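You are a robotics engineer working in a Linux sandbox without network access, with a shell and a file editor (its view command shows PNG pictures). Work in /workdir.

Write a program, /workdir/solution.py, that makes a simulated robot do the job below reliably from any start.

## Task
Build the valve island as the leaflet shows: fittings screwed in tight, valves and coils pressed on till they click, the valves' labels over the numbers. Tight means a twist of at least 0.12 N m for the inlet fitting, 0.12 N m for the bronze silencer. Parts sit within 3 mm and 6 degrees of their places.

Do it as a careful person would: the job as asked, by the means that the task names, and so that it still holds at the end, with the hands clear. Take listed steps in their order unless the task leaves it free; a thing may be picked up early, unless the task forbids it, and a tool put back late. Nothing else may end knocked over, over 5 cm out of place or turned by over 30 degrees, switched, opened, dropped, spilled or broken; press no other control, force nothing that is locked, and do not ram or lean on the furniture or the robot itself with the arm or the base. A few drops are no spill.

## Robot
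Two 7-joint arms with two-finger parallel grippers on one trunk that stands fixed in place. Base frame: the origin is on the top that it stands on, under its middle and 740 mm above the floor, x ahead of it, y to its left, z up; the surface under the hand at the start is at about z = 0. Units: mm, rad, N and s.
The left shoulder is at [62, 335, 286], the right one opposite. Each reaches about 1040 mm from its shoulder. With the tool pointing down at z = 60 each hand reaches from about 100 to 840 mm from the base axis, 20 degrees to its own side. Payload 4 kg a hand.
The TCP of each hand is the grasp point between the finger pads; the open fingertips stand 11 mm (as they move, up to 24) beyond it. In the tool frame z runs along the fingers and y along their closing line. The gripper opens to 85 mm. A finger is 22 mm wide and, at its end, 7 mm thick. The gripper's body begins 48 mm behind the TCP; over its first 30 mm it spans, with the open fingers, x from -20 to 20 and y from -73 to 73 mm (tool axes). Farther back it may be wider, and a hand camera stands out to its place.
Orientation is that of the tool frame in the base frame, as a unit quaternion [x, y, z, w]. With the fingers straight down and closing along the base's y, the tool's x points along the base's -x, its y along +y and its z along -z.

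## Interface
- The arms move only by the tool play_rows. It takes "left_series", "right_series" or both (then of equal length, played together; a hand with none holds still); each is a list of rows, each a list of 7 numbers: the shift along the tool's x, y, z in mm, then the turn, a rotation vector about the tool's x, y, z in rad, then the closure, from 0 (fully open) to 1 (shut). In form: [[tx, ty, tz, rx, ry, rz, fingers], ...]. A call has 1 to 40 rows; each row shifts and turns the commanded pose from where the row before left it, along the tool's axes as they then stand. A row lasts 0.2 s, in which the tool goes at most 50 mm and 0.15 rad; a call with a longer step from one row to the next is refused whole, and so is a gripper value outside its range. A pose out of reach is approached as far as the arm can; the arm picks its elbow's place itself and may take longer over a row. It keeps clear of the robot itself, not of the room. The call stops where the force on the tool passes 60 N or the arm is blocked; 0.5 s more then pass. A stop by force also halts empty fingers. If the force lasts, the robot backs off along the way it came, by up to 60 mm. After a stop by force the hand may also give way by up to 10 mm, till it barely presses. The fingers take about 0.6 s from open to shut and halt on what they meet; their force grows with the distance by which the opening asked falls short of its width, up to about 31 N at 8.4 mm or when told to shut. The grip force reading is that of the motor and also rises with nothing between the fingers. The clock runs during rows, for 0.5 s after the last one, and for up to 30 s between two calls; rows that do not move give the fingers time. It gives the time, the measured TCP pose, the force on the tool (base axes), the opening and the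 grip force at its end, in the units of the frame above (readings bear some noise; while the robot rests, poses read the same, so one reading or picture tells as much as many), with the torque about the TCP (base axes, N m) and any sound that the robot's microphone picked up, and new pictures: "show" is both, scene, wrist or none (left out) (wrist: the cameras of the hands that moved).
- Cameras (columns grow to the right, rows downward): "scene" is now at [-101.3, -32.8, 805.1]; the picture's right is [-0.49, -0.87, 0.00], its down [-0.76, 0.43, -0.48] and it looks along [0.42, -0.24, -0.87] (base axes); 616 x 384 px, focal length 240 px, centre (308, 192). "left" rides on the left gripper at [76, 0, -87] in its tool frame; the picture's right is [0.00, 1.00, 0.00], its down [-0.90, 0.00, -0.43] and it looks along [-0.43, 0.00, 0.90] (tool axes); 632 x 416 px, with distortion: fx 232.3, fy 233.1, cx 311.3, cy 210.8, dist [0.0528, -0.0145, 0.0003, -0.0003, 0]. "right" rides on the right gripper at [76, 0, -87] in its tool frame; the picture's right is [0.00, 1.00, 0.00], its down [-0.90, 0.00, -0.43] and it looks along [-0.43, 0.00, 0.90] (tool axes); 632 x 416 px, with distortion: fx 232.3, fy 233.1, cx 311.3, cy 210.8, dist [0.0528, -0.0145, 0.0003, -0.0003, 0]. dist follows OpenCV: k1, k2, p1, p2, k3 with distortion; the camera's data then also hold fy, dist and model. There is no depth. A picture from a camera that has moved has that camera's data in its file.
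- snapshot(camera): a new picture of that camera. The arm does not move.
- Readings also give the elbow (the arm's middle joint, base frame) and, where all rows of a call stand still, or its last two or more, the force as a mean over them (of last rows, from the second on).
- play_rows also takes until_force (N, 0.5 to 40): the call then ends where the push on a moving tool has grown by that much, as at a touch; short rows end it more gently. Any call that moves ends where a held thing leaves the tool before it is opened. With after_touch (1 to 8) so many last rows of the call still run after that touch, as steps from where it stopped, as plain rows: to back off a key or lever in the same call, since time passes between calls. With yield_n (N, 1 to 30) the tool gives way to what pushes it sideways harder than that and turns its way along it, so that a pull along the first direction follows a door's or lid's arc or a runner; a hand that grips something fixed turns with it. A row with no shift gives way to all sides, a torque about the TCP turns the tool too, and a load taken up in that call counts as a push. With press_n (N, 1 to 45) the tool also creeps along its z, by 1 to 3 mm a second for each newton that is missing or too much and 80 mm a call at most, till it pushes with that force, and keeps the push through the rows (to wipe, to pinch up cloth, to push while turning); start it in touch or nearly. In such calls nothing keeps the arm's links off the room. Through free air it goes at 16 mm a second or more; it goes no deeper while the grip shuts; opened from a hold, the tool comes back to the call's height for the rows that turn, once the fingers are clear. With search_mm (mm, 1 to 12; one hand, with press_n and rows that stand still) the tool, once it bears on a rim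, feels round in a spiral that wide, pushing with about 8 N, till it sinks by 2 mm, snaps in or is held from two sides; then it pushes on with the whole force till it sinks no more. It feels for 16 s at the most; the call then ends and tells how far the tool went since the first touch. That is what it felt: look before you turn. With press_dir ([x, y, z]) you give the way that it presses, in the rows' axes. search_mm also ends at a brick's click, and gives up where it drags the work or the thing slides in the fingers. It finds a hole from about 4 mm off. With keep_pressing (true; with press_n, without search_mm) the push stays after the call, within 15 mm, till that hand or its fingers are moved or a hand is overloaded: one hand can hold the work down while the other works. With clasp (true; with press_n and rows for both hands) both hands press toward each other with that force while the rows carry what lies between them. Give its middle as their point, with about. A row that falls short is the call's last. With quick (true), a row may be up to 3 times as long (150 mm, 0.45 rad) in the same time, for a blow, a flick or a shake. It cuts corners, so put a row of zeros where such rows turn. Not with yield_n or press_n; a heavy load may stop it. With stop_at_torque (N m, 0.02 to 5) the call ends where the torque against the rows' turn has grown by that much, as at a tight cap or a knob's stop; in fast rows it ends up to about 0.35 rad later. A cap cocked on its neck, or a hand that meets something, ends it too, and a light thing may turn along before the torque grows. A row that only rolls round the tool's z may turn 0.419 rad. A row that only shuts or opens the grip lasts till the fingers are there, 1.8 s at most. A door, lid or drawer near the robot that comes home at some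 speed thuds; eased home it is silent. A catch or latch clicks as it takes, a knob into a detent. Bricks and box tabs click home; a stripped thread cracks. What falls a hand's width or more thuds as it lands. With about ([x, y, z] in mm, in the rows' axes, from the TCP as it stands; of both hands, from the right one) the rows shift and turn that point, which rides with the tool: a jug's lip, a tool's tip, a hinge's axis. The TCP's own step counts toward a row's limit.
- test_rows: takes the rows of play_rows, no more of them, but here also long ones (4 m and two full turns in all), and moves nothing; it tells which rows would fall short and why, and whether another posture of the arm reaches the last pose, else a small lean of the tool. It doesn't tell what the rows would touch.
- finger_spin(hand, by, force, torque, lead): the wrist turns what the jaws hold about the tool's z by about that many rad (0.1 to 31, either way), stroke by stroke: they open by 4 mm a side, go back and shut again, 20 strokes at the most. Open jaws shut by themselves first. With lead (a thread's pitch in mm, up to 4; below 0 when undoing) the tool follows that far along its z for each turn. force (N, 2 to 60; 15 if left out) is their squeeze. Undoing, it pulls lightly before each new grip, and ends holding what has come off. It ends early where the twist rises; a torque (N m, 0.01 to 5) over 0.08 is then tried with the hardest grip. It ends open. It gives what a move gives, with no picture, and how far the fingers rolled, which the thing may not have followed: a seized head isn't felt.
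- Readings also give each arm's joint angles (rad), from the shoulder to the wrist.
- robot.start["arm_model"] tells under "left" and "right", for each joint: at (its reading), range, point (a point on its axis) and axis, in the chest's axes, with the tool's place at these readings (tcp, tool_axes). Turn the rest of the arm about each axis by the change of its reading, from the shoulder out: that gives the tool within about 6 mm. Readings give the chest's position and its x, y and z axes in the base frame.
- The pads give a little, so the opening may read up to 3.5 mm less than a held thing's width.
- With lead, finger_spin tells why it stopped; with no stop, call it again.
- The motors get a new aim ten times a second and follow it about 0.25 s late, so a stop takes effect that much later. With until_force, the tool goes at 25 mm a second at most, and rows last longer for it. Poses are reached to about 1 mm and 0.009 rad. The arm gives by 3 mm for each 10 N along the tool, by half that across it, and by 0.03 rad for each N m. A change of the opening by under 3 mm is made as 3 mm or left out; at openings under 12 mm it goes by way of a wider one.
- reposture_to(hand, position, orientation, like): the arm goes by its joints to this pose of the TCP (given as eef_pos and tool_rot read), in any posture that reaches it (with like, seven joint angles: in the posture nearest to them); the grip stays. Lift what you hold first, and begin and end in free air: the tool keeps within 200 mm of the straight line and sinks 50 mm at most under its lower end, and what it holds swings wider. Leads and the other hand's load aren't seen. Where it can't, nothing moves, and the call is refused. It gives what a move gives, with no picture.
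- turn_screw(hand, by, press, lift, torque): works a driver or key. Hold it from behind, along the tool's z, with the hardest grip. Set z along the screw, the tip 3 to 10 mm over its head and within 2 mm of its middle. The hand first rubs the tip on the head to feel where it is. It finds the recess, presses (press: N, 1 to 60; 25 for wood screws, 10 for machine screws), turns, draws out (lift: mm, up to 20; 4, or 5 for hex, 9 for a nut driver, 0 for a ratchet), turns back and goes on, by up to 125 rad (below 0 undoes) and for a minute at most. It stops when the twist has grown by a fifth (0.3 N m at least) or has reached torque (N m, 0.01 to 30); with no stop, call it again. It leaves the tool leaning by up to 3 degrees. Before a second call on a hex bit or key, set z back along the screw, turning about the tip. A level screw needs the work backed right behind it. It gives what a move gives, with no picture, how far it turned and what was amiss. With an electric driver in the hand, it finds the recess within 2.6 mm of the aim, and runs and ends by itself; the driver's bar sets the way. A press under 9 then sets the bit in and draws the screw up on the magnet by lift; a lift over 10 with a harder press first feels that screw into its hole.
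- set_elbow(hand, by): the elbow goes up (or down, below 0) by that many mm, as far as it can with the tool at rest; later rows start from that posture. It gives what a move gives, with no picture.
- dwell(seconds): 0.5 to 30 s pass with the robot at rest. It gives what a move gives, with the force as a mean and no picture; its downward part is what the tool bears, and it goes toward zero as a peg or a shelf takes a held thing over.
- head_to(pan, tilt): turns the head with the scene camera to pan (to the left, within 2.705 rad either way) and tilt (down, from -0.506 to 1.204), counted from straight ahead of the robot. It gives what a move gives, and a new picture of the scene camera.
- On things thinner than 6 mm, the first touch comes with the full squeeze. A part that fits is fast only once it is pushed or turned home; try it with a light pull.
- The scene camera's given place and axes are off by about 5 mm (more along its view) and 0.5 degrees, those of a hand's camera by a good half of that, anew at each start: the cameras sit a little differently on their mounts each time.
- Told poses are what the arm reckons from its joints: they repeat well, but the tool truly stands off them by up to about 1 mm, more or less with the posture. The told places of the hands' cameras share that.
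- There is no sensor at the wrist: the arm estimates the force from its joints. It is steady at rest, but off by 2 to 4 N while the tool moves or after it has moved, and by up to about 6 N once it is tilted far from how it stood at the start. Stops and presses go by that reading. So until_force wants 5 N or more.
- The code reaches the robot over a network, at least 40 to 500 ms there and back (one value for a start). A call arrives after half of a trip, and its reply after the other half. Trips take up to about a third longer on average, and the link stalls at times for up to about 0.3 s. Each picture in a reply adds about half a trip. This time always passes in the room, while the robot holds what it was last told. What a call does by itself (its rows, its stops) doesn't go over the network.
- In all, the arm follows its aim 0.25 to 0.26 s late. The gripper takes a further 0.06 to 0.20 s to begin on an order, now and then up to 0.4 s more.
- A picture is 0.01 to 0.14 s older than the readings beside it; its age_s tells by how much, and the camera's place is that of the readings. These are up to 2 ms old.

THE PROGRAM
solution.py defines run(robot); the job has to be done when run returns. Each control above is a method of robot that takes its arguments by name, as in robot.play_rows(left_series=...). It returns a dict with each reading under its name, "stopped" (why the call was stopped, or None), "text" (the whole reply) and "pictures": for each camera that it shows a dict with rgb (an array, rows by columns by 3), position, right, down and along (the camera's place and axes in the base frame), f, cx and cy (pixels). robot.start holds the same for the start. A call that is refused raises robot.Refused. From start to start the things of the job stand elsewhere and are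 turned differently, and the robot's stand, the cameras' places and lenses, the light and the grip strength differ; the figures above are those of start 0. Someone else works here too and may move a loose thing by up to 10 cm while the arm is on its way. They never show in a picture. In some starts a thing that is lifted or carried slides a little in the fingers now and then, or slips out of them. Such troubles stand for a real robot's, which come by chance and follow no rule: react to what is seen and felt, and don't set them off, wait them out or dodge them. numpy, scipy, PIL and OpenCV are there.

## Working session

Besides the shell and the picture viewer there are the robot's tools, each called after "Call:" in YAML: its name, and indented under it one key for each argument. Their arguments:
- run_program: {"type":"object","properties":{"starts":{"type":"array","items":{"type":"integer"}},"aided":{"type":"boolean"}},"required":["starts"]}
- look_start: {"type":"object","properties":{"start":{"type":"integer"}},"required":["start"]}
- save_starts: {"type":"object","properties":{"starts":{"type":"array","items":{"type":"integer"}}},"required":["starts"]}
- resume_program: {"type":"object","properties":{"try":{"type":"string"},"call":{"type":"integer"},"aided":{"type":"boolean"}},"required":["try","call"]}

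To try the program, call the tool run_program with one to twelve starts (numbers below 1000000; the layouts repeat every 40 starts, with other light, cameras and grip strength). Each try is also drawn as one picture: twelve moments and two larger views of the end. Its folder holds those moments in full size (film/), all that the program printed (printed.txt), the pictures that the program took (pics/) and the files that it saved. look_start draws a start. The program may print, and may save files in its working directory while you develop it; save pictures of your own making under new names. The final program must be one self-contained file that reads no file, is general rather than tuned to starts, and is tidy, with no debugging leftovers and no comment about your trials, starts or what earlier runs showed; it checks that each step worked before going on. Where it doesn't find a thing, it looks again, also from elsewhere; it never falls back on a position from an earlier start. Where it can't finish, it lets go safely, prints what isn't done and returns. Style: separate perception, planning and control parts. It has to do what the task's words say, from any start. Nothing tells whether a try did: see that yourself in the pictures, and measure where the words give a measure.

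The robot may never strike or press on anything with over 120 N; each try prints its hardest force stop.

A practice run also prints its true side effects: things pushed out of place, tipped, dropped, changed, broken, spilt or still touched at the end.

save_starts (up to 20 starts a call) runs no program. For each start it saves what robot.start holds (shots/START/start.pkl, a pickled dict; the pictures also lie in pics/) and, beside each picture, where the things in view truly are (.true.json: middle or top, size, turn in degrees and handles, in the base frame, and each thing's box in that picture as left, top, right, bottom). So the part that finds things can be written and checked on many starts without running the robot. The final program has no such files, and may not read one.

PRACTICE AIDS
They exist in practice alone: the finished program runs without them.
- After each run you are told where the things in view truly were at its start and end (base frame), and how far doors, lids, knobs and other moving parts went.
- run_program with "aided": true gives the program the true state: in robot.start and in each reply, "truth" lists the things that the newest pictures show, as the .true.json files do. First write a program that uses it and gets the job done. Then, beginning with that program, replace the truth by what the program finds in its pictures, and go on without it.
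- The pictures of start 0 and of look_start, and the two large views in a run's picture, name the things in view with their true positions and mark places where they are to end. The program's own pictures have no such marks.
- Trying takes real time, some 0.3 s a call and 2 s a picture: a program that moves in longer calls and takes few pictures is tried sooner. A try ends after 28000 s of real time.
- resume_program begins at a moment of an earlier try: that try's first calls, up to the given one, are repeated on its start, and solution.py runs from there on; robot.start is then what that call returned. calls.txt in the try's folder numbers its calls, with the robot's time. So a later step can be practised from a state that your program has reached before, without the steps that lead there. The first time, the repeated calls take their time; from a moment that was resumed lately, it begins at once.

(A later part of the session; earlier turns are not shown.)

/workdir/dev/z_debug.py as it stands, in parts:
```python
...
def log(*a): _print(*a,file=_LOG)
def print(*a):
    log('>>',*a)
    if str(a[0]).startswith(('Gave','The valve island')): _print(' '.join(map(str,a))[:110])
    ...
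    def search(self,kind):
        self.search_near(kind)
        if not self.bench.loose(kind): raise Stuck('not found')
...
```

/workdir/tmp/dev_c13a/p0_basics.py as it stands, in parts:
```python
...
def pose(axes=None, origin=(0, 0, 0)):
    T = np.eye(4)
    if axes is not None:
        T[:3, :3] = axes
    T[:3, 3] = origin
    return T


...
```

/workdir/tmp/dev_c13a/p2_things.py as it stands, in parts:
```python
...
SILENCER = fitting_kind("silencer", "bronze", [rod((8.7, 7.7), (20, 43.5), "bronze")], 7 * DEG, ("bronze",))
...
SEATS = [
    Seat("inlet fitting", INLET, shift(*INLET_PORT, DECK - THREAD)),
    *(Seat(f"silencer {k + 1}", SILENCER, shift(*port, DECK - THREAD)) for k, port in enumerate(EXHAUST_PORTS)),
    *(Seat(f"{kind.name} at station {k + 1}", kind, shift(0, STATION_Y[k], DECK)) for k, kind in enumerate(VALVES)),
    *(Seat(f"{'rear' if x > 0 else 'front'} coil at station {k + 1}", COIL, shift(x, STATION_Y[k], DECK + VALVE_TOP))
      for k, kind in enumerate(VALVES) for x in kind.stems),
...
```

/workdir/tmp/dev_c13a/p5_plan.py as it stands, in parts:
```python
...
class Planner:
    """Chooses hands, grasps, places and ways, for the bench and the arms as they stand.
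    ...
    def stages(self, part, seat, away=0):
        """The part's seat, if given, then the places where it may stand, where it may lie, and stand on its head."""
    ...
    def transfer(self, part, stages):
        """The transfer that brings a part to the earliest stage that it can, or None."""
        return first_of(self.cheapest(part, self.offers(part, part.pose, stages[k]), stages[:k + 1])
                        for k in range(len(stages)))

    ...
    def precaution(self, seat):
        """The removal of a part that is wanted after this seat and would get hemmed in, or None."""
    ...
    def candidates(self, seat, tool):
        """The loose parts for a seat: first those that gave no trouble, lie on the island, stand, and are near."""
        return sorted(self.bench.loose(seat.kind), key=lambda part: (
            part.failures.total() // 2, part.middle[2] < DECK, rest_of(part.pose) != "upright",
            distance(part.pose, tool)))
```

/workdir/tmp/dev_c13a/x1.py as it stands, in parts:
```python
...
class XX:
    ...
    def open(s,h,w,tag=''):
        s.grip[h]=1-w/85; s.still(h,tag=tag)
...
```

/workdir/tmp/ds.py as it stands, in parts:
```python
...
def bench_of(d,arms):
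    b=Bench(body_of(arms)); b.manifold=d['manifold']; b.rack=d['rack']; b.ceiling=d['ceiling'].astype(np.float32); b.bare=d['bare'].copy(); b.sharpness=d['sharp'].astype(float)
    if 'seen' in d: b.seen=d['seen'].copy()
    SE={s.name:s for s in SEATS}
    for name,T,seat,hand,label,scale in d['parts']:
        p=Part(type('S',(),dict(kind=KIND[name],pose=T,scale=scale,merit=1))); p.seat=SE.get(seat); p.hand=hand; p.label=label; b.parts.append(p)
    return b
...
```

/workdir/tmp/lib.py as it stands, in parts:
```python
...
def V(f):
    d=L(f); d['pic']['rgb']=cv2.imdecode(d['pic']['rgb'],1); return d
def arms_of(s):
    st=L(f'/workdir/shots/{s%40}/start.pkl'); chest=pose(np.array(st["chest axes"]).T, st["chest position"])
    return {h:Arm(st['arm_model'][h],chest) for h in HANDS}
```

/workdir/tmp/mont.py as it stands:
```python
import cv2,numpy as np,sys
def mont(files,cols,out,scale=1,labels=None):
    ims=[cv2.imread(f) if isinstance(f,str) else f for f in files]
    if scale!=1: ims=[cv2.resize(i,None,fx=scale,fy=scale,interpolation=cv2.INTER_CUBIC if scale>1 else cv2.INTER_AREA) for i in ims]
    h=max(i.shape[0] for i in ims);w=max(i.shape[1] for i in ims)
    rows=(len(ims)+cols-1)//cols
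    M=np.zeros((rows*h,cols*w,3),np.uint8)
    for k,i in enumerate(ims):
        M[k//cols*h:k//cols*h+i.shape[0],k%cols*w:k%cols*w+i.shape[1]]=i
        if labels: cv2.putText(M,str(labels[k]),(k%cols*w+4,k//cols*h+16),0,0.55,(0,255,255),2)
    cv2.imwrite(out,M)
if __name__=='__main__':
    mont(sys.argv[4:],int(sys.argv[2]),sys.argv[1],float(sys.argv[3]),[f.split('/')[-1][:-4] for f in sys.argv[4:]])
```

```bash
cd /workdir && cat tmp/ds.py; cat tmp/lib.py | head -30; cat tmp/k6.py; grep -n -A7 'TAKE silencer \[ 431' runs/044_start9031/log.txt | grep -E 'view|TAKE|>>' | cut -c1-100
```

```text
import sys,time; sys.path.insert(0,'/workdir/tmp')
from lib import *
KIND={k.name:k for k in NEEDED}; KIND['solenoid coil']=COIL; KIND['bronze silencer']=SILENCER
def body_of(arms): return [(MAST,np.eye(4))]+[(COLUMN,shift(*a.foot)) for a in arms.values()]
def mkview(d,arms,things=()):
    bl=[(hand_outline(round(d['width'])),d['tool'])]+body_of(arms)+[l for h,a in arms.items() for l in a.outline(d['joints'][h],12)[:3]]
    return View(d['pic'],d['camera'],bl,things,d['mat'])
def build(run):
    s=int(run.split('start')[1]); arms=arms_of(s); fs=sorted(glob.glob(run+'/v*.pkl')); ds=[V(f) for f in fs]
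    M=ds[-1]['manifold']; vs=[mkview(d,arms,[(MANIFOLD,M)]) for d in ds]
    things={}
    for k,d in enumerate(ds):
        for t in d['truth']:
            if t['name'] in KIND: things.setdefault((t['name'],tuple(t['centre'])),[t,[]])[1].append(k)
    out=[]
    for (name,c),(t,ks) in things.items():
        kind=KIND[name]; c=np.array(c); 
        moved=NEEDED[kind]==1 and sum(n==name for n,_ in things)>1
        cand=[k for k in (ks if moved else range(len(ds))) if vs[k].shows(c[None])[0] and vs[k].frames(c,25)]
        cand=sorted(cand,key=lambda k: vs[k].scale(c))[:3]
        if not cand: continue
        best=(0,None)
        for resting in kind.rests:
            if kind is COIL and resting is not kind.rests[0]: continue
            if kind.family=='valve' and (rest_of(resting)=='upright')!=(c[2]>15): continue
            if kind.family=='fitting' and rest_of(resting)!='lying': continue
            for yaw in ([0] if kind is COIL else np.arange(36)*10*DEG):
              for roll in ([0,20,40] if kind.family=='fitting' else [0]):
                T=turn(Z,yaw)@resting@turn(Z,roll*DEG); T=shift(*((c-carry(T,kind.shape.middle))*(1,1,0)))@T
                sc=sum(edge_support(vs[k],kind.shape,T) for k in cand[:1])
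                T=refine([(vs[k],kind.shape,np.eye(4)) for k in cand[:2]],lambda v: shift(*(c+(*v[:2],0)))@turn(Z,v[2])@shift(*-c)@T,(1.5,1.5,0.1),(4,2.5,1.5))
                sc=np.mean([edge_support(vs[k],kind.shape,T) for k in cand])
                if sc>best[0]: best=(sc,T)
        out.append(dict(name=kind.name,c=c,T=best[1],sup=best[0],views=ks if moved else None,yaw=t['yaw']))
    return dict(run=run,s=s,fs=fs,M=M,things=out)
if __name__=='__main__':
    from multiprocessing import Pool
    cv2.setNumThreads(1)
    R=Pool(2).map(build,sorted(glob.glob('runs/017*')))
    pickle.dump(R,open('tmp/ds.pkl','wb'))
    for r in R: print(r['s'],len(r['things']),' '.join('%s:%.2f/%.1f'%(t['name'][:2],t['sup'],np.linalg.norm((carry(t['T'],KIND[t['name']].shape.middle)-t['c'])[:2])) for t in r['things']))
def bench_of(d,arms):
    b=Bench(body_of(arms)); b.manifold=d['manifold']; b.rack=d['rack']; b.ceiling=d['ceiling'].astype(np.float32); b.bare=d['bare'].copy(); b.sharpness=d['sharp'].astype(float)
    if 'seen' in d: b.seen=d['seen'].copy()
    SE={s.name:s for s in SEATS}
    for name,T,seat,hand,label,scale in d['parts']:
        p=Part(type('S',(),dict(kind=KIND[name],pose=T,scale=scale,merit=1))); p.seat=SE.get(seat); p.hand=hand; p.label=label; b.parts.append(p)
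    return b
def mapimg(H,z=3,top=300):
    im=cv2.applyColorMap(np.uint8(255*np.sqrt(np.clip(H/top,0,1)))[::-1,::-1],cv2.COLORMAP_TURBO); return cv2.resize(im,(220*z,140*z),interpolation=cv2.INTER_NEAREST)
def dump_bench(b):
    return dict(manifold=b.manifold,rack=b.rack,ceiling=b.ceiling.astype(np.uint16),bare=b.bare,seen=b.seen,sharp=b.sharpness.astype(np.float16),parts=[(p.kind.name,p.pose,p.seat and p.seat.name,p.hand,p.label,p.scale) for p in b.parts])
import glob,os
for _f in sorted(glob.glob('/workdir/dev/p[0-9]*.py')):
    exec(compile(open(_f).read(),_f,'exec'))
import pickle
from mont import mont
def L(f): return pickle.load(open(f,'rb'))
def gam(i,g=0.6): return (255*(np.clip(i,0,255)/255.)**g).astype(np.uint8)
def toolpose(last,h): return pose(Rotation.from_quat(last[h+'_tool_rot']).as_matrix(),last[h+'_eef_pos'])
def overlay(view,items,zoom=4,crop=None,pad=12,g=0.7):
    pts=[]
    for shape,T in items:
        i=shape.edges_seen(carry(inverse(T),view.eye)); P=carry(T,shape.edge[i]); P=P[view.shows(P,skip=shape)]; pts.append(view.project(P))
    allp=np.vstack(pts) if pts else np.zeros((0,2))
    if crop is None:
        if len(allp)==0: crop=(0,0,*view.size)
        else:
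            a=np.maximum(allp.min(0)-pad,0).astype(int); b=np.minimum(allp.max(0)+pad,view.size).astype(int); crop=(*a,*b)
    im=gam(view.rgb[crop[1]:crop[3],crop[0]:crop[2],::-1],g)
    if zoom>20: zoom=zoom/max(im.shape[:2])
    im=cv2.resize(im,None,fx=zoom,fy=zoom,interpolation=cv2.INTER_CUBIC)
    for p in allp:
        q=np.round((p-crop[:2]+0.5)*zoom-0.5).astype(int)
        if 0<=q[0]<im.shape[1] and 0<=q[1]<im.shape[0]: im[q[1]:q[1]+1+(zoom>1.9),q[0]:q[0]+1+(zoom>1.9)]=(255,0,255)
    return im
np.set_printoptions(precision=2,suppress=True,linewidth=170)
def ortho(view,T,xs,ys,z,res):
    # picture: up = +x, right = -y of frame T
    a=np.arange(xs[1],xs[0],-res); b=np.arange(ys[1],ys[0],-res)
    A,B=np.meshgrid(a,b,indexing='ij'); P=carry(T,np.dstack([A,B,np.full(A.shape,z)]))
    m=view.project(P).astype(np.float32)
import sys; sys.path.insert(0,'tmp')
from ds import *
run=sys.argv[1]; arms=arms_of(int(run.split('start')[1])); ims=[]
for n in sys.argv[2:]:
    d=V(f'{run}/v{int(n):04d}.pkl'); b=bench_of(d,arms)
    im=mapimg(draw_heights(b.obstacles(),b.things()+b.robot_body),4)[60:460,150:750].copy()
    t=d['tool'][:3,3]; cv2.circle(im,(int((1100-t[1])*.4)-150,int((1000-t[0])*.4)-60),5,(255,255,255),-1); cv2.putText(im,n,(5,390),0,0.7,(255,255,255),2)
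    ims.append(np.hstack([im,cv2.resize(gam(d['pic']['rgb'][...,::-1],.7),(608,400))]))
cv2.imwrite('tmp/o.png',np.vstack(ims))
131:TAKE silencer [ 431.2 -373.2    4. ] z[0.0, 0.0, 1.0] x114 right tool [ 431.2 -373.2   39.2] z[0
135-  114 view r [ 429.4 -452.4  195.1] cpu 38
136->> Setback: the silencer wants another grasp
137-  115 view r [ 429.4 -452.4  195.1] cpu 39
138:TAKE silencer [ 431.4 -371.7    4. ] z[0.0, 0.0, 1.0] x113 right tool [ 431.4 -371.7   39.2] z[0
140-  118 view r [ 390.3 -439.7  195.5] cpu 39
216:TAKE silencer [ 431.  -372.5    4. ] z[0.0, 0.0, 1.0] x164 right tool [ 431.  -372.5   39.2] z[0
231:TAKE silencer [ 431.9 -372.3    4. ] z[0.0, 0.0, 1.0] x164 right tool [ 431.9 -372.3   39.2] z[0
233-  199 view r [ 430.5 -451.8  195.9] cpu 52
234->> Setback: the silencer wants another grasp
235-  200 view r [ 430.4 -451.8  195.9] cpu 52
236:TAKE silencer [ 431.1 -370.4    4. ] z[0.0, 0.0, 1.0] x-132 right tool [ 431.1 -370.4   39.2] z[
238-  203 view r [ 351.7 -368.5  195.3] cpu 54
240->> Setback: the silencer wants another grasp
241-  204 view r [ 351.7 -368.5  195.3] cpu 54
242:TAKE silencer [ 431.8 -373.1    4. ] z[0.0, 0.0, 1.0] x103 right tool [ 431.8 -383.7   39.4] z[0
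245-  208 view r [ 430.5 -530.8  135. ] cpu 56
268:TAKE silencer [ 431.1 -371.9    4. ] z[0.0, 0.0, 1.0] x105 right tool [ 431.1 -371.9   39.2] z[0
270-  229 view r [ 352.7 -370.7  195.5] cpu 60
```

```bash
cd /workdir && export OMP_NUM_THREADS=1; python3 tmp/k6.py runs/044_start9031 199 203; cat > tmp/p2.py <<'E'
import sys; sys.path.insert(0,'tmp')
from ds import *
import cProfile,pstats
run='runs/044_start9012'; arms=arms_of(9012); d=V(run+'/v0113.pkl'); b=bench_of(d,arms)
for p in b.parts: p.is_vetted=p.kind is not SILENCER
P=Planner(arms,b,d['joints'],'right'); seat=SEATS[1]
t=time.time(); print(P.precaution(seat),time.time()-t)
parts=P.candidates(seat,d['tool']); print([p.pose[:3,3] for p in parts])
t=time.time(); st=P.stages(parts[0],seat); tr=P.transfer(parts[0],st); print(tr and (tr.hand,tr.seat and tr.seat.name),time.time()-t)
E
timeout 400 python3 tmp/p2.py
```

```text
None 1.4543533325195312e-05
[array([ 289.57, -270.8 ,   22.  ]), array([ 334.99, -295.13,   13.94])]
('left', 'silencer 1') 0.23369264602661133
```

View /workdir/tmp/o.png

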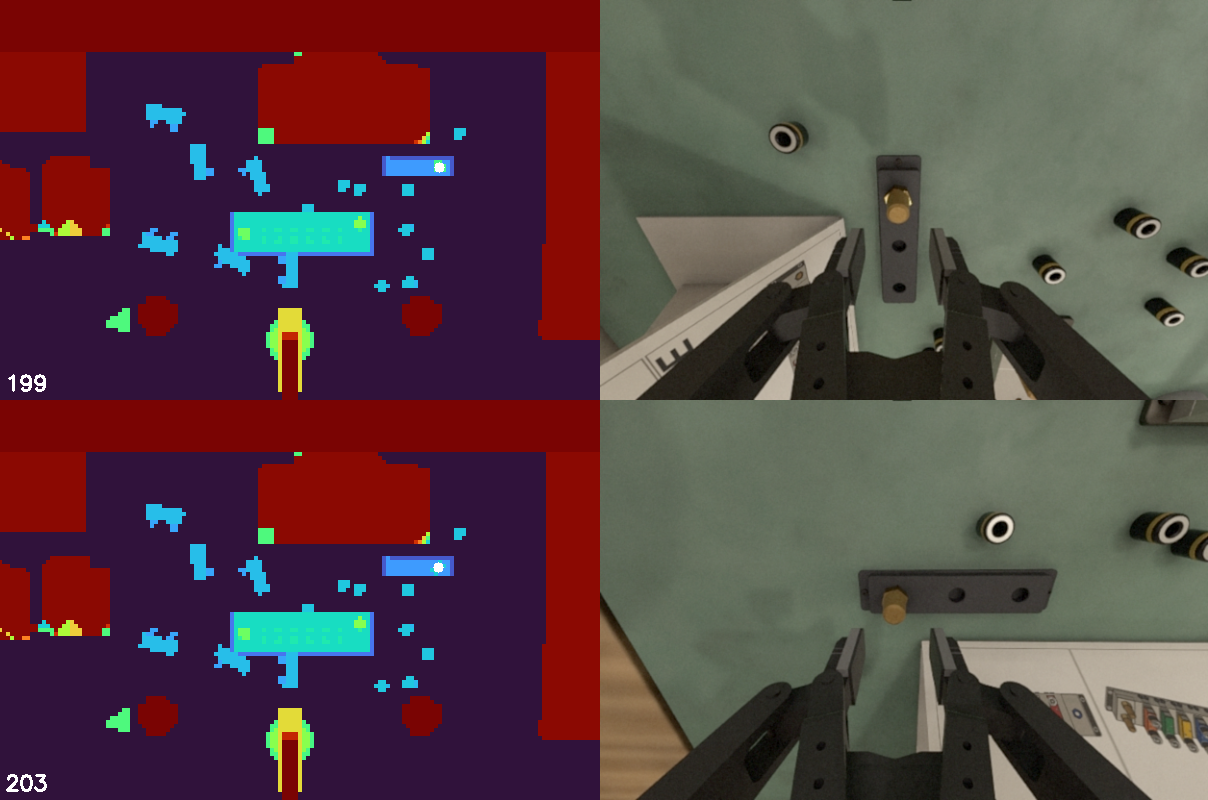

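```bash
cd /workdir && export OMP_NUM_THREADS=1; cat > tmp/p3.py <<'E'
import re,glob,numpy as np
for f in sorted(glob.glob('runs/04[1-4]_start*/log.txt')):
    L=open(f).read().split('\n'); T=[(i,l) for i,l in enumerate(L) if l.startswith('TAKE')]
    out=[]; last=0; slow=[]
    for l in L:
        m=re.search(r'cpu (\d+)',l)
        if m:
            if int(m[1])-last>25: slow.append((int(m[1])-last,l[:22]))
            last=int(m[1])
    for (i,a),(j,b) in zip(T,T[1:]):
        if any('wants another' in l for l in L[i:j]):
            g=lambda l: re.match(r'TAKE (.*?) \[(.*?)\] z\[(.*?)\] x(\S+)',l)
            A,B=g(a),g(b)
            if A[1]==B[1]: out.append('%s %.0f'%(A[1][:3],np.linalg.norm(np.array(A[2].split(),float)-np.array(B[2].split(),float))))
    if out or slow: print(f[5:-8],', '.join(out),slow or '')
E
python3 tmp/p3.py
```

```text
041_start105 sil 2 
041_start108 inl 2 
041_start109 gre 1 
041_start141 yel 4 
041_start146 sil 2, red 2 
041_start147  [(64, '  363 view l [318.6  8'), (69, '  367 view l [ 422.4 -'), (76, '  580 view r [263.2 11'), (73, '  584 view r [ 482.7 -')]
041_start200 sil 78 
041_start215 gre 2, gre 1 
041_start90 sil 0 
043_start147 sil 4, gre 1, gre 3, gre 2, gre 2, gre 2 
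043_start200 sil 78 
043_start9004 ora 1 
043_start9016 whi 1 
043_start9023 sil 1, sil 287 
043_start9036 coi 1, coi 1, coi 1 
044_start9012 sil 5 [(275, 'TAKE silencer [ 293. -')]
044_start9030 inl 5 
044_start9031 inl 2, sil 2, sil 1, sil 2, sil 3, sil 1 
044_start9032 coi 9 
044_start9033 red 2, red 1 
044_start9035 whi 1, whi 1 
044_start9037 blu 0, coi 1 
044_start9038 blu 1 
```

```bash
cd /workdir && cat dev/p0*.py dev/p1*.py dev/p2*.py
```

```text
"""Builds the valve island: fittings screwed in, valves and coils pressed on.

The parts of this file, in order: geometry, shapes, perception, planning, control, the job.
Units are mm, rad and N. A pose is a 4 x 4 matrix that maps a thing's frame into the base frame.
"""
from collections import Counter, defaultdict, namedtuple
from contextlib import suppress
from copy import copy
from functools import cached_property, lru_cache
from itertools import islice, product

import cv2
import numpy as np
from scipy.ndimage import gaussian_filter
from scipy.sparse.csgraph import dijkstra
from scipy.spatial.transform import Rotation

# ======================================================================================
# Geometry
# ======================================================================================

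X, Y, Z = np.eye(3)
DEG = np.pi / 180


def unit(v):
    v = np.asarray(v, float)
    return v / np.maximum(np.linalg.norm(v, axis=-1, keepdims=True), 1e-12)


def pose(axes=None, origin=(0, 0, 0)):
    T = np.eye(4)
    if axes is not None:
        T[:3, :3] = axes
    T[:3, 3] = origin
    return T


def shift(x=0.0, y=0.0, z=0.0):
    return pose(None, (x, y, z))


def turn(axis, angle):
    return pose(cv2.Rodrigues(np.asarray(axis, float) * angle)[0])


def twist(motion):
    """The pose for a shift (first three numbers) and a rotation vector (last three)."""
    motion = np.asarray(motion, float)
    return pose(cv2.Rodrigues(motion[3:].copy())[0], motion[:3])


def inverse(T):
    return pose(T[:3, :3].T, -T[:3, :3].T @ T[:3, 3])


def carry(T, points):
    return np.asarray(points, float) @ T[:3, :3].T + T[:3, 3]


def aim(z, x, origin=(0, 0, 0)):
    """The pose with this z axis whose x axis is nearest to x."""
    z = unit(z)
    x = unit(np.asarray(x, float) - z * np.dot(x, z))
    return pose(np.column_stack([x, np.cross(z, x), z]), origin)


def heading(angle):
    return np.array([np.cos(angle), np.sin(angle), 0.0])


def bearing(v):
    return float(np.arctan2(v[1], v[0]))


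def rotation_between(A, B):
    """The rotation vector, in A's axes, that turns pose A into pose B."""
    return Rotation.from_matrix(A[:3, :3].T @ B[:3, :3]).as_rotvec()


def angle_between(A, B):
    return float(np.linalg.norm(rotation_between(A, B)))


def distance(A, B):
    return float(np.linalg.norm(A[:3, 3] - B[:3, 3]))


def blend(A, B, share):
    """The pose that share of the way from A to B."""
    T = A @ turn(rotation_between(A, B), share)
    T[:3, 3] = A[:3, 3] + share * (B[:3, 3] - A[:3, 3])
    return T


def raised(T, height):
    return shift(z=height) @ T


def ground(centre, reach, spacing, z=0.0):
    """A square grid of points on a level."""
    steps = np.arange(-reach, reach + spacing / 2, spacing)
    return np.stack(np.meshgrid(centre[0] + steps, centre[1] + steps, z, indexing="ij"), -1)[:, :, 0]


def lattice(*spans):
    """All the rows of values from minus to plus each span's reach, in that span's steps."""
    return np.array(list(product(*(np.arange(-reach, reach + step / 2, step) for reach, step in spans))))


def wrap(angle):
    return (angle + np.pi) % (2 * np.pi) - np.pi


# ======================================================================================
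# Shapes: what the things look like and how much room they take
# ======================================================================================

class Solid:
    """A convex piece between two level rings of corners, each in anticlockwise order."""

    def __init__(self, low, high, paint=None, smooth=False, top_paint=None, lines="all"):
        """lines tells which of its edges pictures are searched for: all, outline, top or none."""
        self.low, self.high = np.asarray(low, float), np.asarray(high, float)
        self.paint, self.top_paint, self.smooth, self.lines = paint, top_paint, smooth, lines
        self.sides = unit(np.cross(np.roll(self.low, -1, 0) - self.low, self.high - self.low))
        self.normals = np.vstack([self.sides, -Z, Z])
        self.offsets = np.r_[(self.sides * self.low).sum(1), -self.low[0, 2], self.high[0, 2]]

    def edges(self):
        """Each edge's two ends, the normals of its two faces, and whether it is a crease."""
        for k, side in enumerate(self.sides):
            following, crease = (k + 1) % len(self.sides), self.lines != "outline"
            if self.lines != "none":
                yield self.high[k], self.high[following], side, Z, crease
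            if self.lines in ("all", "outline"):
                yield self.low[k], self.low[following], side, -Z, crease
                yield self.low[k], self.high[k], side, self.sides[k - 1], crease and not self.smooth

    def skin(self, spacing):
        """Points spread evenly over the faces, each with its normal and its paint."""
        height = self.high[0, 2] - self.low[0, 2]
        lengths = np.linalg.norm(np.roll(self.low, -1, 0) - self.low, axis=1)
        marks = np.r_[0, np.cumsum(lengths)]
        for way, share in product(marks[-1] * middles(marks[-1], spacing), middles(height, spacing)):
            k = np.searchsorted(marks, way) - 1
            ring = self.low + share * (self.high - self.low)
            step = (ring[(k + 1) % len(ring)] - ring[k]) * (way - marks[k]) / lengths[k]
            yield ring[k] + step, self.sides[k], self.paint
        top_paint = self.paint if self.top_paint is None else self.top_paint
        for ring, normal, paint in ((self.low, -Z, self.paint), (self.high, Z, top_paint)):
            start, size = ring.min(0), np.ptp(ring, axis=0)
            for a, b in product(middles(size[0], spacing), middles(size[1], spacing)):
                point = start + size * (a, b, 0)
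                if (self.normals @ point - self.offsets).max() < 1e-6:
                    yield point, normal, paint


def middles(length, spacing):
    """The middles, as shares of a length, of its equal pieces of about that spacing."""
    count = max(1, int(length / spacing + 0.537))
    return (np.arange(count) + 0.5) / count


def circle(radius, z, at=(0, 0), corners=20):
    angles = np.arange(corners) * 2 * np.pi / corners
    return np.column_stack([at[0] + radius * np.cos(angles), at[1] + radius * np.sin(angles),
                            np.full(corners, z)])


def rectangle(xs, ys, z):
    (left, right), (near, far) = sorted(xs), sorted(ys)
    return [(left, near, z), (right, near, z), (right, far, z), (left, far, z)]


def box(xs, ys, zs, paint=None, **style):
    return Solid(*(rectangle(xs, ys, z) for z in zs), paint, **style)


def centred_box(length, width, zs, paint=None, **style):
    return box((-length / 2, length / 2), (-width / 2, width / 2), zs, paint, **style)


def rod(radii, zs, paint=None, at=(0, 0), **style):
    radii = np.broadcast_to(radii, 2)
    return Solid(circle(radii[0], zs[0], at), circle(radii[1], zs[1], at), paint, True, **style)


def hexagon(flats, zs, paint):
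    return Solid(*(circle(flats / np.sqrt(3), z, corners=6) for z in zs), paint)


class Shape:
    """Solids in one frame, with rings drawn on their top faces and spots of other paint."""

    def __init__(self, solids, rings=(), spots=(), spacing=2.5, grain=4.0):
        self.solids = solids
        self.normals = np.vstack([solid.normals for solid in solids])
        self.offsets = np.concatenate([solid.offsets for solid in solids])
        self.starts = np.cumsum([0] + [len(solid.offsets) for solid in solids[:-1]])
        self.corners = np.vstack([ring for solid in solids for ring in (solid.low, solid.high)])
        self.middle = (self.corners.min(0) + self.corners.max(0)) / 2
        self.radius = np.linalg.norm(self.corners - self.middle, axis=1).max()
        edges = [edge for solid in solids for edge in solid.edges()]
        edges += [(a, b, Z, Z, True) for ring in rings for a, b in zip(ring, np.roll(ring, -1, 0))]
        marks = [(a + share * (b - a), unit(b - a), first, second, crease)
                 for a, b, first, second, crease in edges
                 for share in middles(np.linalg.norm(b - a), spacing)]
        if marks:
            self.edge, self.tangent, self.first, self.second, self.crease = map(np.array, zip(*marks))
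        marks = [(*mark, k) for k, solid in enumerate(solids) if solid.paint for mark in solid.skin(grain) if mark[2]]
        if marks:
            outer = self.depth(np.array([mark[0] + 0.3 * mark[1] for mark in marks])) > 0
            marks = [mark for mark, keep in zip(marks, outer) if keep] + [(*spot, len(solids)) for spot in spots]
            self.skin, self.facing, self.paint, self.piece = map(np.array, zip(*marks))

    def depth(self, points):
        """About how far each point is outside the shape; below zero inside it."""
        heights = points @ self.normals.T - self.offsets
        return np.maximum.reduceat(heights, self.starts, axis=-1).min(-1)

    def hides(self, points, eye, margin=-0.15):
        """Whether the shape, grown by the margin, is in the way from the eye to each point."""
        room = self.offsets + margin - self.normals @ eye
        rate = (points - eye) @ self.normals.T
        share = room / np.where(np.abs(rate) < 1e-9, 1e-9, rate)
        enter = np.maximum.reduceat(np.where(rate < -1e-9, share, 0), self.starts, axis=1)
        leave = np.minimum.reduceat(np.where(rate < -1e-9, 1, share), self.starts, axis=1)
        return (enter < np.minimum(leave, 1)).any(1)

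    def edges_seen(self, eye):
        """The indices of the edge points that show from this eye."""
        sight = eye - self.edge
        first, second = (sight * self.first).sum(1) > 0, (sight * self.second).sum(1) > 0
        index = np.flatnonzero((first ^ second) | (self.crease & first))
        return index[~self.hides(self.edge[index], eye)]

    def outline_seen(self, eye, gap):
        """Points that show from this eye just outside the shape's outline."""
        sight = unit(eye - self.edge)
        first, second = (sight * self.first).sum(1), (sight * self.second).sum(1)
        outward = unit(np.abs(second)[:, None] * self.first + np.abs(first)[:, None] * self.second)
        beyond = (self.edge + gap * outward - 60 * sight)[first * second < 0]
        return beyond[~self.hides(beyond, eye, gap / 2)]

    def skin_seen(self, eye):
        """The indices of the surface points that show from this eye, and their weights.

        A point counts by how squarely it shows, and for more on a small piece.
        """
        square = (unit(eye - self.skin) * self.facing).sum(1)
        index = np.flatnonzero(square > 0.15)
        index = index[~self.hides(self.skin[index], eye)]
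        areas = np.bincount(self.piece[index], square[index])
        return index, square[index] / np.sqrt(areas[self.piece[index]] + 3)


# --- The work -------------------------------------------------------------------------
# The manifold's frame: origin on the bench under its middle, x away from the numbers,
# y towards the inlet. A part's frame: origin under its foot, z up as it is fitted; a
# valve's label is at its -x end.

DECK = 30.0
PIN_X, PIN_HEIGHT = (-20.0, 8.0), 6.5
STATION_Y = [38.0 * (2.5 - k) for k in range(6)]
INLET_PORT, EXHAUST_PORTS = (0.0, 143.0), [(25.0, -143.0), (-25.0, -143.0)]
RACK_TOP, RACK_HOLES = 12.0, [(0.0, y) for y in (-55.0, 0.0, 55.0)]
VALVE_TOP, STEM_TOP, STEM_X = 26.0, 47.0, 26.0
COIL_HEIGHT = 22.0
THREAD = 8.0

# The leaflet: the valves from station 1 to 6, each with its number of stems.
VALVE_ROW = [("red", 2), ("white", 1), ("blue", 2), ("yellow", 1), ("green", 1), ("orange", 2)]

MANIFOLD = Shape(
    [centred_box(90, 326, (0, DECK), "pale", lines="top"), centred_box(96, 356, (0, 6), lines="none")]
    + [rod((4.0, 3.3), (DECK, DECK + PIN_HEIGHT - 0.3), None, at, lines="outline")
       for at in product(PIN_X, STATION_Y)],
    rings=[circle(6.7, DECK - 0.9, at) for at in [INLET_PORT] + EXHAUST_PORTS], spacing=4, grain=12)
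RACK = Shape(
    [centred_box(36, 156, (0, RACK_TOP), "slate", lines="top"), centred_box(40, 176, (0, 3), lines="none")],
    rings=[circle(6.8, RACK_TOP, at) for at in RACK_HOLES], spacing=3, grain=8)
VALVE_BODY = Shape([centred_box(82, 20, (0, VALVE_TOP))], spacing=1000)


class Kind:
    """A sort of part.

    rests lists its poses on the bench, and guises those of them that look different;
    mark is the solid whose paint tells it best.
    """

    def __init__(self, name, family, shape, mark, rests, paints, stems=()):
        self.name, self.family, self.shape, self.mark = name, family, shape, mark
        self.rests, self.paints, self.stems = rests, paints, stems
        self.guises = rests[:2] if len(stems) == 2 else rests
        self.mark_middle = (mark.low.mean(0) + mark.high.mean(0)) / 2

    def turned_guises(self, step):
        """Each guise at every bearing that looks different, so many degrees apart, with the guise's number."""
        for number, resting in enumerate(self.guises):
            is_round = self.family != "valve" and rest_of(resting) != "lying"
            for yaw in [0] if is_round else np.arange(0, 360, step) * DEG:
                yield number, yaw, turn(Z, yaw) @ resting


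def rest_of(T):
    return "upright" if T[2, 2] > 0.7 else "inverted" if T[2, 2] < -0.7 else "lying"


def in_rack(T):
    return rest_of(T) == "upright" and 1 < T[2, 3] < RACK_TOP


def valve_kind(colour, count):
    """Either end may have the label, so they have no paint; the stems mirror the body."""
    paint, stems = "pale" if colour == "white" else colour, (STEM_X, -STEM_X)[:count]
    solids = [centred_box(82, 20, (0, 8), "pale"), centred_box(82, 20, (8, VALVE_TOP), paint)]
    solids += [centred_box(83, 17, (10, 24), lines="none")]
    solids += [rod(4.4, (VALVE_TOP, STEM_TOP - 1), f"pale {paint}", (x, 0), lines="outline") for x in stems]
    lying = [shift(z=10) @ turn(X, side * 90 * DEG) @ shift(z=-17) for side in (1, -1)]
    return Kind(colour + " valve", "valve", Shape(solids), solids[1], [np.eye(4)] + lying, (paint,), stems)


def fitting_kind(name, nut_paint, head, droop, paints):
    solids = [rod(6, (0, THREAD), "bronze", lines="outline"), hexagon(20, (THREAD, 20), nut_paint)] + head
    lying = shift(z=11.5) @ turn(Y, 90 * DEG + droop) @ shift(z=-20)
    on_head = shift(z=head[-1].high[0, 2]) @ turn(X, np.pi)
    return Kind(name, "fitting", Shape(solids, spacing=2, grain=3.5), head[-1], [np.eye(4), lying, on_head], paints)


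def coil_kind():
    ring = [(point, Z, "pale mat") for point in circle(7.4, COIL_HEIGHT, corners=12)]
    bore = [(point, Z, "dark") for point in circle(2.5, COIL_HEIGHT, corners=5)]
    solids = [rod(10.7, (0, COIL_HEIGHT), "dark slate", top_paint="", lines="outline"),
              rod(11.05, (13.5, 18.5), "bronze pale", top_paint="", lines="none")]
    shape = Shape(solids, [circle(9.45, COIL_HEIGHT), circle(5.45, COIL_HEIGHT)], ring + bore, 2, 4.4)
    lying = shift(z=10.7) @ turn(Y, 90 * DEG) @ shift(z=-COIL_HEIGHT / 2)
    on_head = shift(z=COIL_HEIGHT) @ turn(X, np.pi)
    return Kind("coil", "coil", shape, solids[0], [np.eye(4), lying, on_head], ("dark", "pale bronze"))


VALVES = [valve_kind(colour, count) for colour, count in VALVE_ROW]
INLET = fitting_kind("inlet fitting", "pale slate", [rod(9.5, (20, 32), "pale"), rod(9.7, (32, 36), "blue")],
                     0.0, ("pale", "blue"))
SILENCER = fitting_kind("silencer", "bronze", [rod((8.7, 7.7), (20, 43.5), "bronze")], 7 * DEG, ("bronze",))
COIL = coil_kind()

Seat = namedtuple("Seat", "name kind place")
"""Where a part belongs, in the manifold's frame."""

# The seats in the order of the leaflet's steps.
SEATS = [
    Seat("inlet fitting", INLET, shift(*INLET_PORT, DECK - THREAD)),
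    *(Seat(f"silencer {k + 1}", SILENCER, shift(*port, DECK - THREAD)) for k, port in enumerate(EXHAUST_PORTS)),
    *(Seat(f"{kind.name} at station {k + 1}", kind, shift(0, STATION_Y[k], DECK)) for k, kind in enumerate(VALVES)),
    *(Seat(f"{'rear' if x > 0 else 'front'} coil at station {k + 1}", COIL, shift(x, STATION_Y[k], DECK + VALVE_TOP))
      for k, kind in enumerate(VALVES) for x in kind.stems),
]
NEEDED = Counter(seat.kind for seat in SEATS)


# --- The robot ------------------------------------------------------------------------

HANDS = ("left", "right")
FULL_OPENING, PAD_GIVE = 85, 3.5
HAND_CAMERA = aim((-0.430, 0, 0.903), Y, (76.35, 0, -86.8))
PALM = [box((-20, 20), (-45, 45), (-95, -47)), rod(41, (-170, -88)),
        box((-57, -30), (-20, 20), (-118, -73))]
CAMERA_BODY = [box((67, 104), (-14, 14), (-112, -73)), box((35, 91), (-47, 47), (-162, -132))]
MAST_RINGS = np.linspace(rectangle((-40, 15), (-17, 17), 110), rectangle((-150, -65), (-17, 17), 650), 5)
MAST = Shape([rod(53, (0, 48)), rod(47, (48, 66)), box((-125, 75), (-29, 29), (86, 110)),
              *map(Solid, MAST_RINGS, MAST_RINGS[1:])], spacing=1000)
COLUMN = Shape([rod(48, (0, 335))], spacing=1000)


def finger_reach(width):
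    """How far the fingertips stand beyond the TCP at this opening."""
    return np.sqrt(57.5 ** 2 - (width / 2 - 5.5) ** 2) - 33.0


def fingers(width, pieces):
    """Boxes for both fingers; a piece is its half width, its span outward and its span up."""
    tip = finger_reach(width)
    return [box((-half, half), side * (width / 2 + np.array(out)), (tip - up[1], tip - up[0]))
            for side in (1, -1) for half, out, up in pieces]


@lru_cache(maxsize=None)
def finger_outline(width):
    """The fingers and the palm without the linkage, which hides little of a held part."""
    pieces = [(11, (0, 7), (0, 37.5)), (7, (7, 13), (7, 26)), (14, (4, 22), (26, 44))]
    return Shape(fingers(width, pieces) + PALM, spacing=1000)


@lru_cache(maxsize=None)
def hand_solids(width):
    solids, tip, gap = list(finger_outline(width).solids), finger_reach(width), width / 2
    for side in (1, -1):
        knuckle = side * np.array([15, 62 + gap / 7])
        solids += [box((-19, 19), (side * max(gap - 14, 3), side * (gap + 16)), (-92, tip - 40)),
                   box((-13, 13), knuckle, (-96, tip - 82)),
                   Solid(rectangle((-13, 13), knuckle, tip - 82),
                         rectangle((-13, 13), (side * (gap + 8), side * (gap + 32)), tip - 44))]
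    return solids


@lru_cache(maxsize=None)
def hand_outline(width):
    """The hand as it blocks its own camera."""
    return Shape(hand_solids(width), spacing=1000)


def pads(width):
    """The finger pads as the hand's camera sees them."""
    solids = []
    for pad in fingers(width, [(10.8, (0.1, 6.8), (4.0, 38.0))]):
        tip = pad.high * (0.7, 1, 1) + (0, 0, 3.0)
        solids += [pad, Solid(pad.high, tip, lines="outline")]
    return Shape(solids, spacing=2)


def ball_angles(turns, sign):
    """The angles about z, y and z that make up these rotations; the middle one has that sign."""
    return np.column_stack([np.arctan2(sign * turns[:, 1, 2], sign * turns[:, 0, 2]),
                            sign * np.arccos(np.clip(turns[:, 2, 2], -1, 1)),
                            np.arctan2(sign * turns[:, 2, 1], -sign * turns[:, 2, 0])])


class Arm:
    """The kinematics of one arm, for many postures at once."""

    LINKS = ((0, 1, 48), (1, 3, 52), (3, 5, 48), (5, 6, 44), (6, 7, 95))

    def __init__(self, model, chest):
        self.at = np.array(model["at"])
        self.limits = np.array(model["range"])
        self.points = carry(chest, model["point"])
        self.axes = unit(np.array(model["axis"]) @ chest[:3, :3].T)
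        x, _, z = model["tool_axes"]
        self.tool = chest @ aim(z, x, model["tcp"])
        self.foot = self.points[0] * (1, 1, 0)
        (tool,), (points,), (axes,) = self.forward(np.zeros(7))
        self.signs = np.sign(axes.sum(1))
        self.shoulder = self.foot + Z * points[1, 2]
        self.lengths = np.diff([points[1, 2], points[3, 2], points[5, 2], tool[2, 3]])
        self.mounting = tool[:3, :3]

    def forward(self, joints):
        """The tool poses, and the points and directions of the joints' axes."""
        joints = np.atleast_2d(joints)
        R, t = np.broadcast_to(np.eye(3), (len(joints), 3, 3)), np.zeros((len(joints), 3))
        points, axes = [], []
        for point, axis, angle in zip(self.points, self.axes, (joints - self.at).T[:, :, None, None]):
            points.append(R @ point + t)
            axes.append(R @ axis)
            K = np.cross(np.eye(3), axis)
            R = R @ (np.eye(3) + np.sin(angle) * K + (1 - np.cos(angle)) * (K @ K))
            t = points[-1] - R @ point
        T = np.tile(np.eye(4), (len(joints), 1, 1))
        T[:, :3, :3], T[:, :3, 3] = R, t
        return T @ self.tool, np.stack(points, 1), np.stack(axes, 1)

    def backward(self, tools, swivel, wrist):
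        """The joint angles for tool poses, not numbers where those are too far or too near.

        swivel is the elbow's angle from its highest place, wrist the sign of the wrist's bend.
        """
        upper, fore, hand = self.lengths
        span = tools[:, :3, 3] - hand * tools[:, :3, 2] - self.shoulder
        far, along = np.linalg.norm(span, axis=1, keepdims=True), unit(span)
        cosine = (upper ** 2 + far ** 2 - fore ** 2) / (2 * upper * far)
        cosine = np.where(np.abs(cosine) < 1, cosine, np.nan)
        up, swivel = unit(Z - along * along[:, 2:]), np.reshape(swivel, (-1, 1))
        out = up * np.cos(swivel) + np.cross(along, up) * np.sin(swivel)
        first = along * cosine + out * np.sqrt(1 - cosine ** 2)
        second, hinge = (span - upper * first) / fore, np.cross(out, along)
        above, below = (np.stack([np.cross(hinge, link), hinge, link], -1) for link in (first, second))
        rest = below.transpose(0, 2, 1) @ tools[:, :3, :3] @ self.mounting.T
        return self.signs * np.column_stack([
            ball_angles(above, np.where(above[:, 2, 0] < 0, 1, -1)),
            np.arccos(np.clip((first * second).sum(1), -1, 1)), ball_angles(rest, wrist)])

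    def swivel(self, joints):
        """The elbow's angle from its highest place."""
        points = self.forward(joints)[1][0]
        along, elbow = unit(points[5] - points[1]), points[3] - points[1]
        up = unit(Z - along * along[2])
        return np.arctan2(elbow @ np.cross(along, up), elbow @ up)

    def shifted(self, joints, offsets):
        """The postures like this one with the tool shifted by each offset."""
        tool = self.forward(joints)[0][0]
        ways = self.backward(np.array([tool] + [shift(*offset) @ tool for offset in offsets]),
                             self.swivel(joints), np.sign(joints[5]))
        return joints + ways[1:] - ways[0]

    def allows(self, joints, slack):
        return ((joints > self.limits[:, 0] + slack) & (joints < self.limits[:, 1] - slack)).all(-1)

    def hanging(self, towards, reach, height, roll):
        """The posture with the tool pointing down at that bearing, reach and height from the foot."""
        tool = aim(-Z, Y, self.foot + reach * heading(towards) + height * Z)
        return np.r_[self.backward(tool[None], 0, 1)[0, :6], roll]

    def parked(self, joints):
        """The posture in which the arm waits, out at its own side."""
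        return self.hanging(np.sign(self.foot[1]) * 125 * DEG, 330, 360, np.clip(joints[6], -2.5, 2.5))

    @cached_property
    def vias(self):
        """High postures by way of which the arm may get from one posture to another."""
        return [self.hanging(towards * DEG, reach, height, 0) for towards in range(-140, 141, 35)
                for reach, height in ((170, 380), (360, 360), (330, 180), (520, 360))]

    def outline(self, joints, margin):
        """The links, and last the hand, as shapes with their poses."""
        (tool,), (points,), _ = self.forward(joints)
        points = np.vstack([self.foot, points[1:], tool[:3, 3] - 60 * tool[:3, 2]])
        return [(link_shape(round(np.linalg.norm(points[b] - points[a]), -1), radius + margin),
                 aim(points[b] - points[a], (0.6, 0.7, 0.01), points[a])) for a, b, radius in self.LINKS]


@lru_cache(maxsize=None)
def link_shape(length, radius):
    ends = [circle(1.05 * radius, z, corners=10) for z in (-radius, length + radius)]
    return Shape([Solid(*ends, lines="none")])
```

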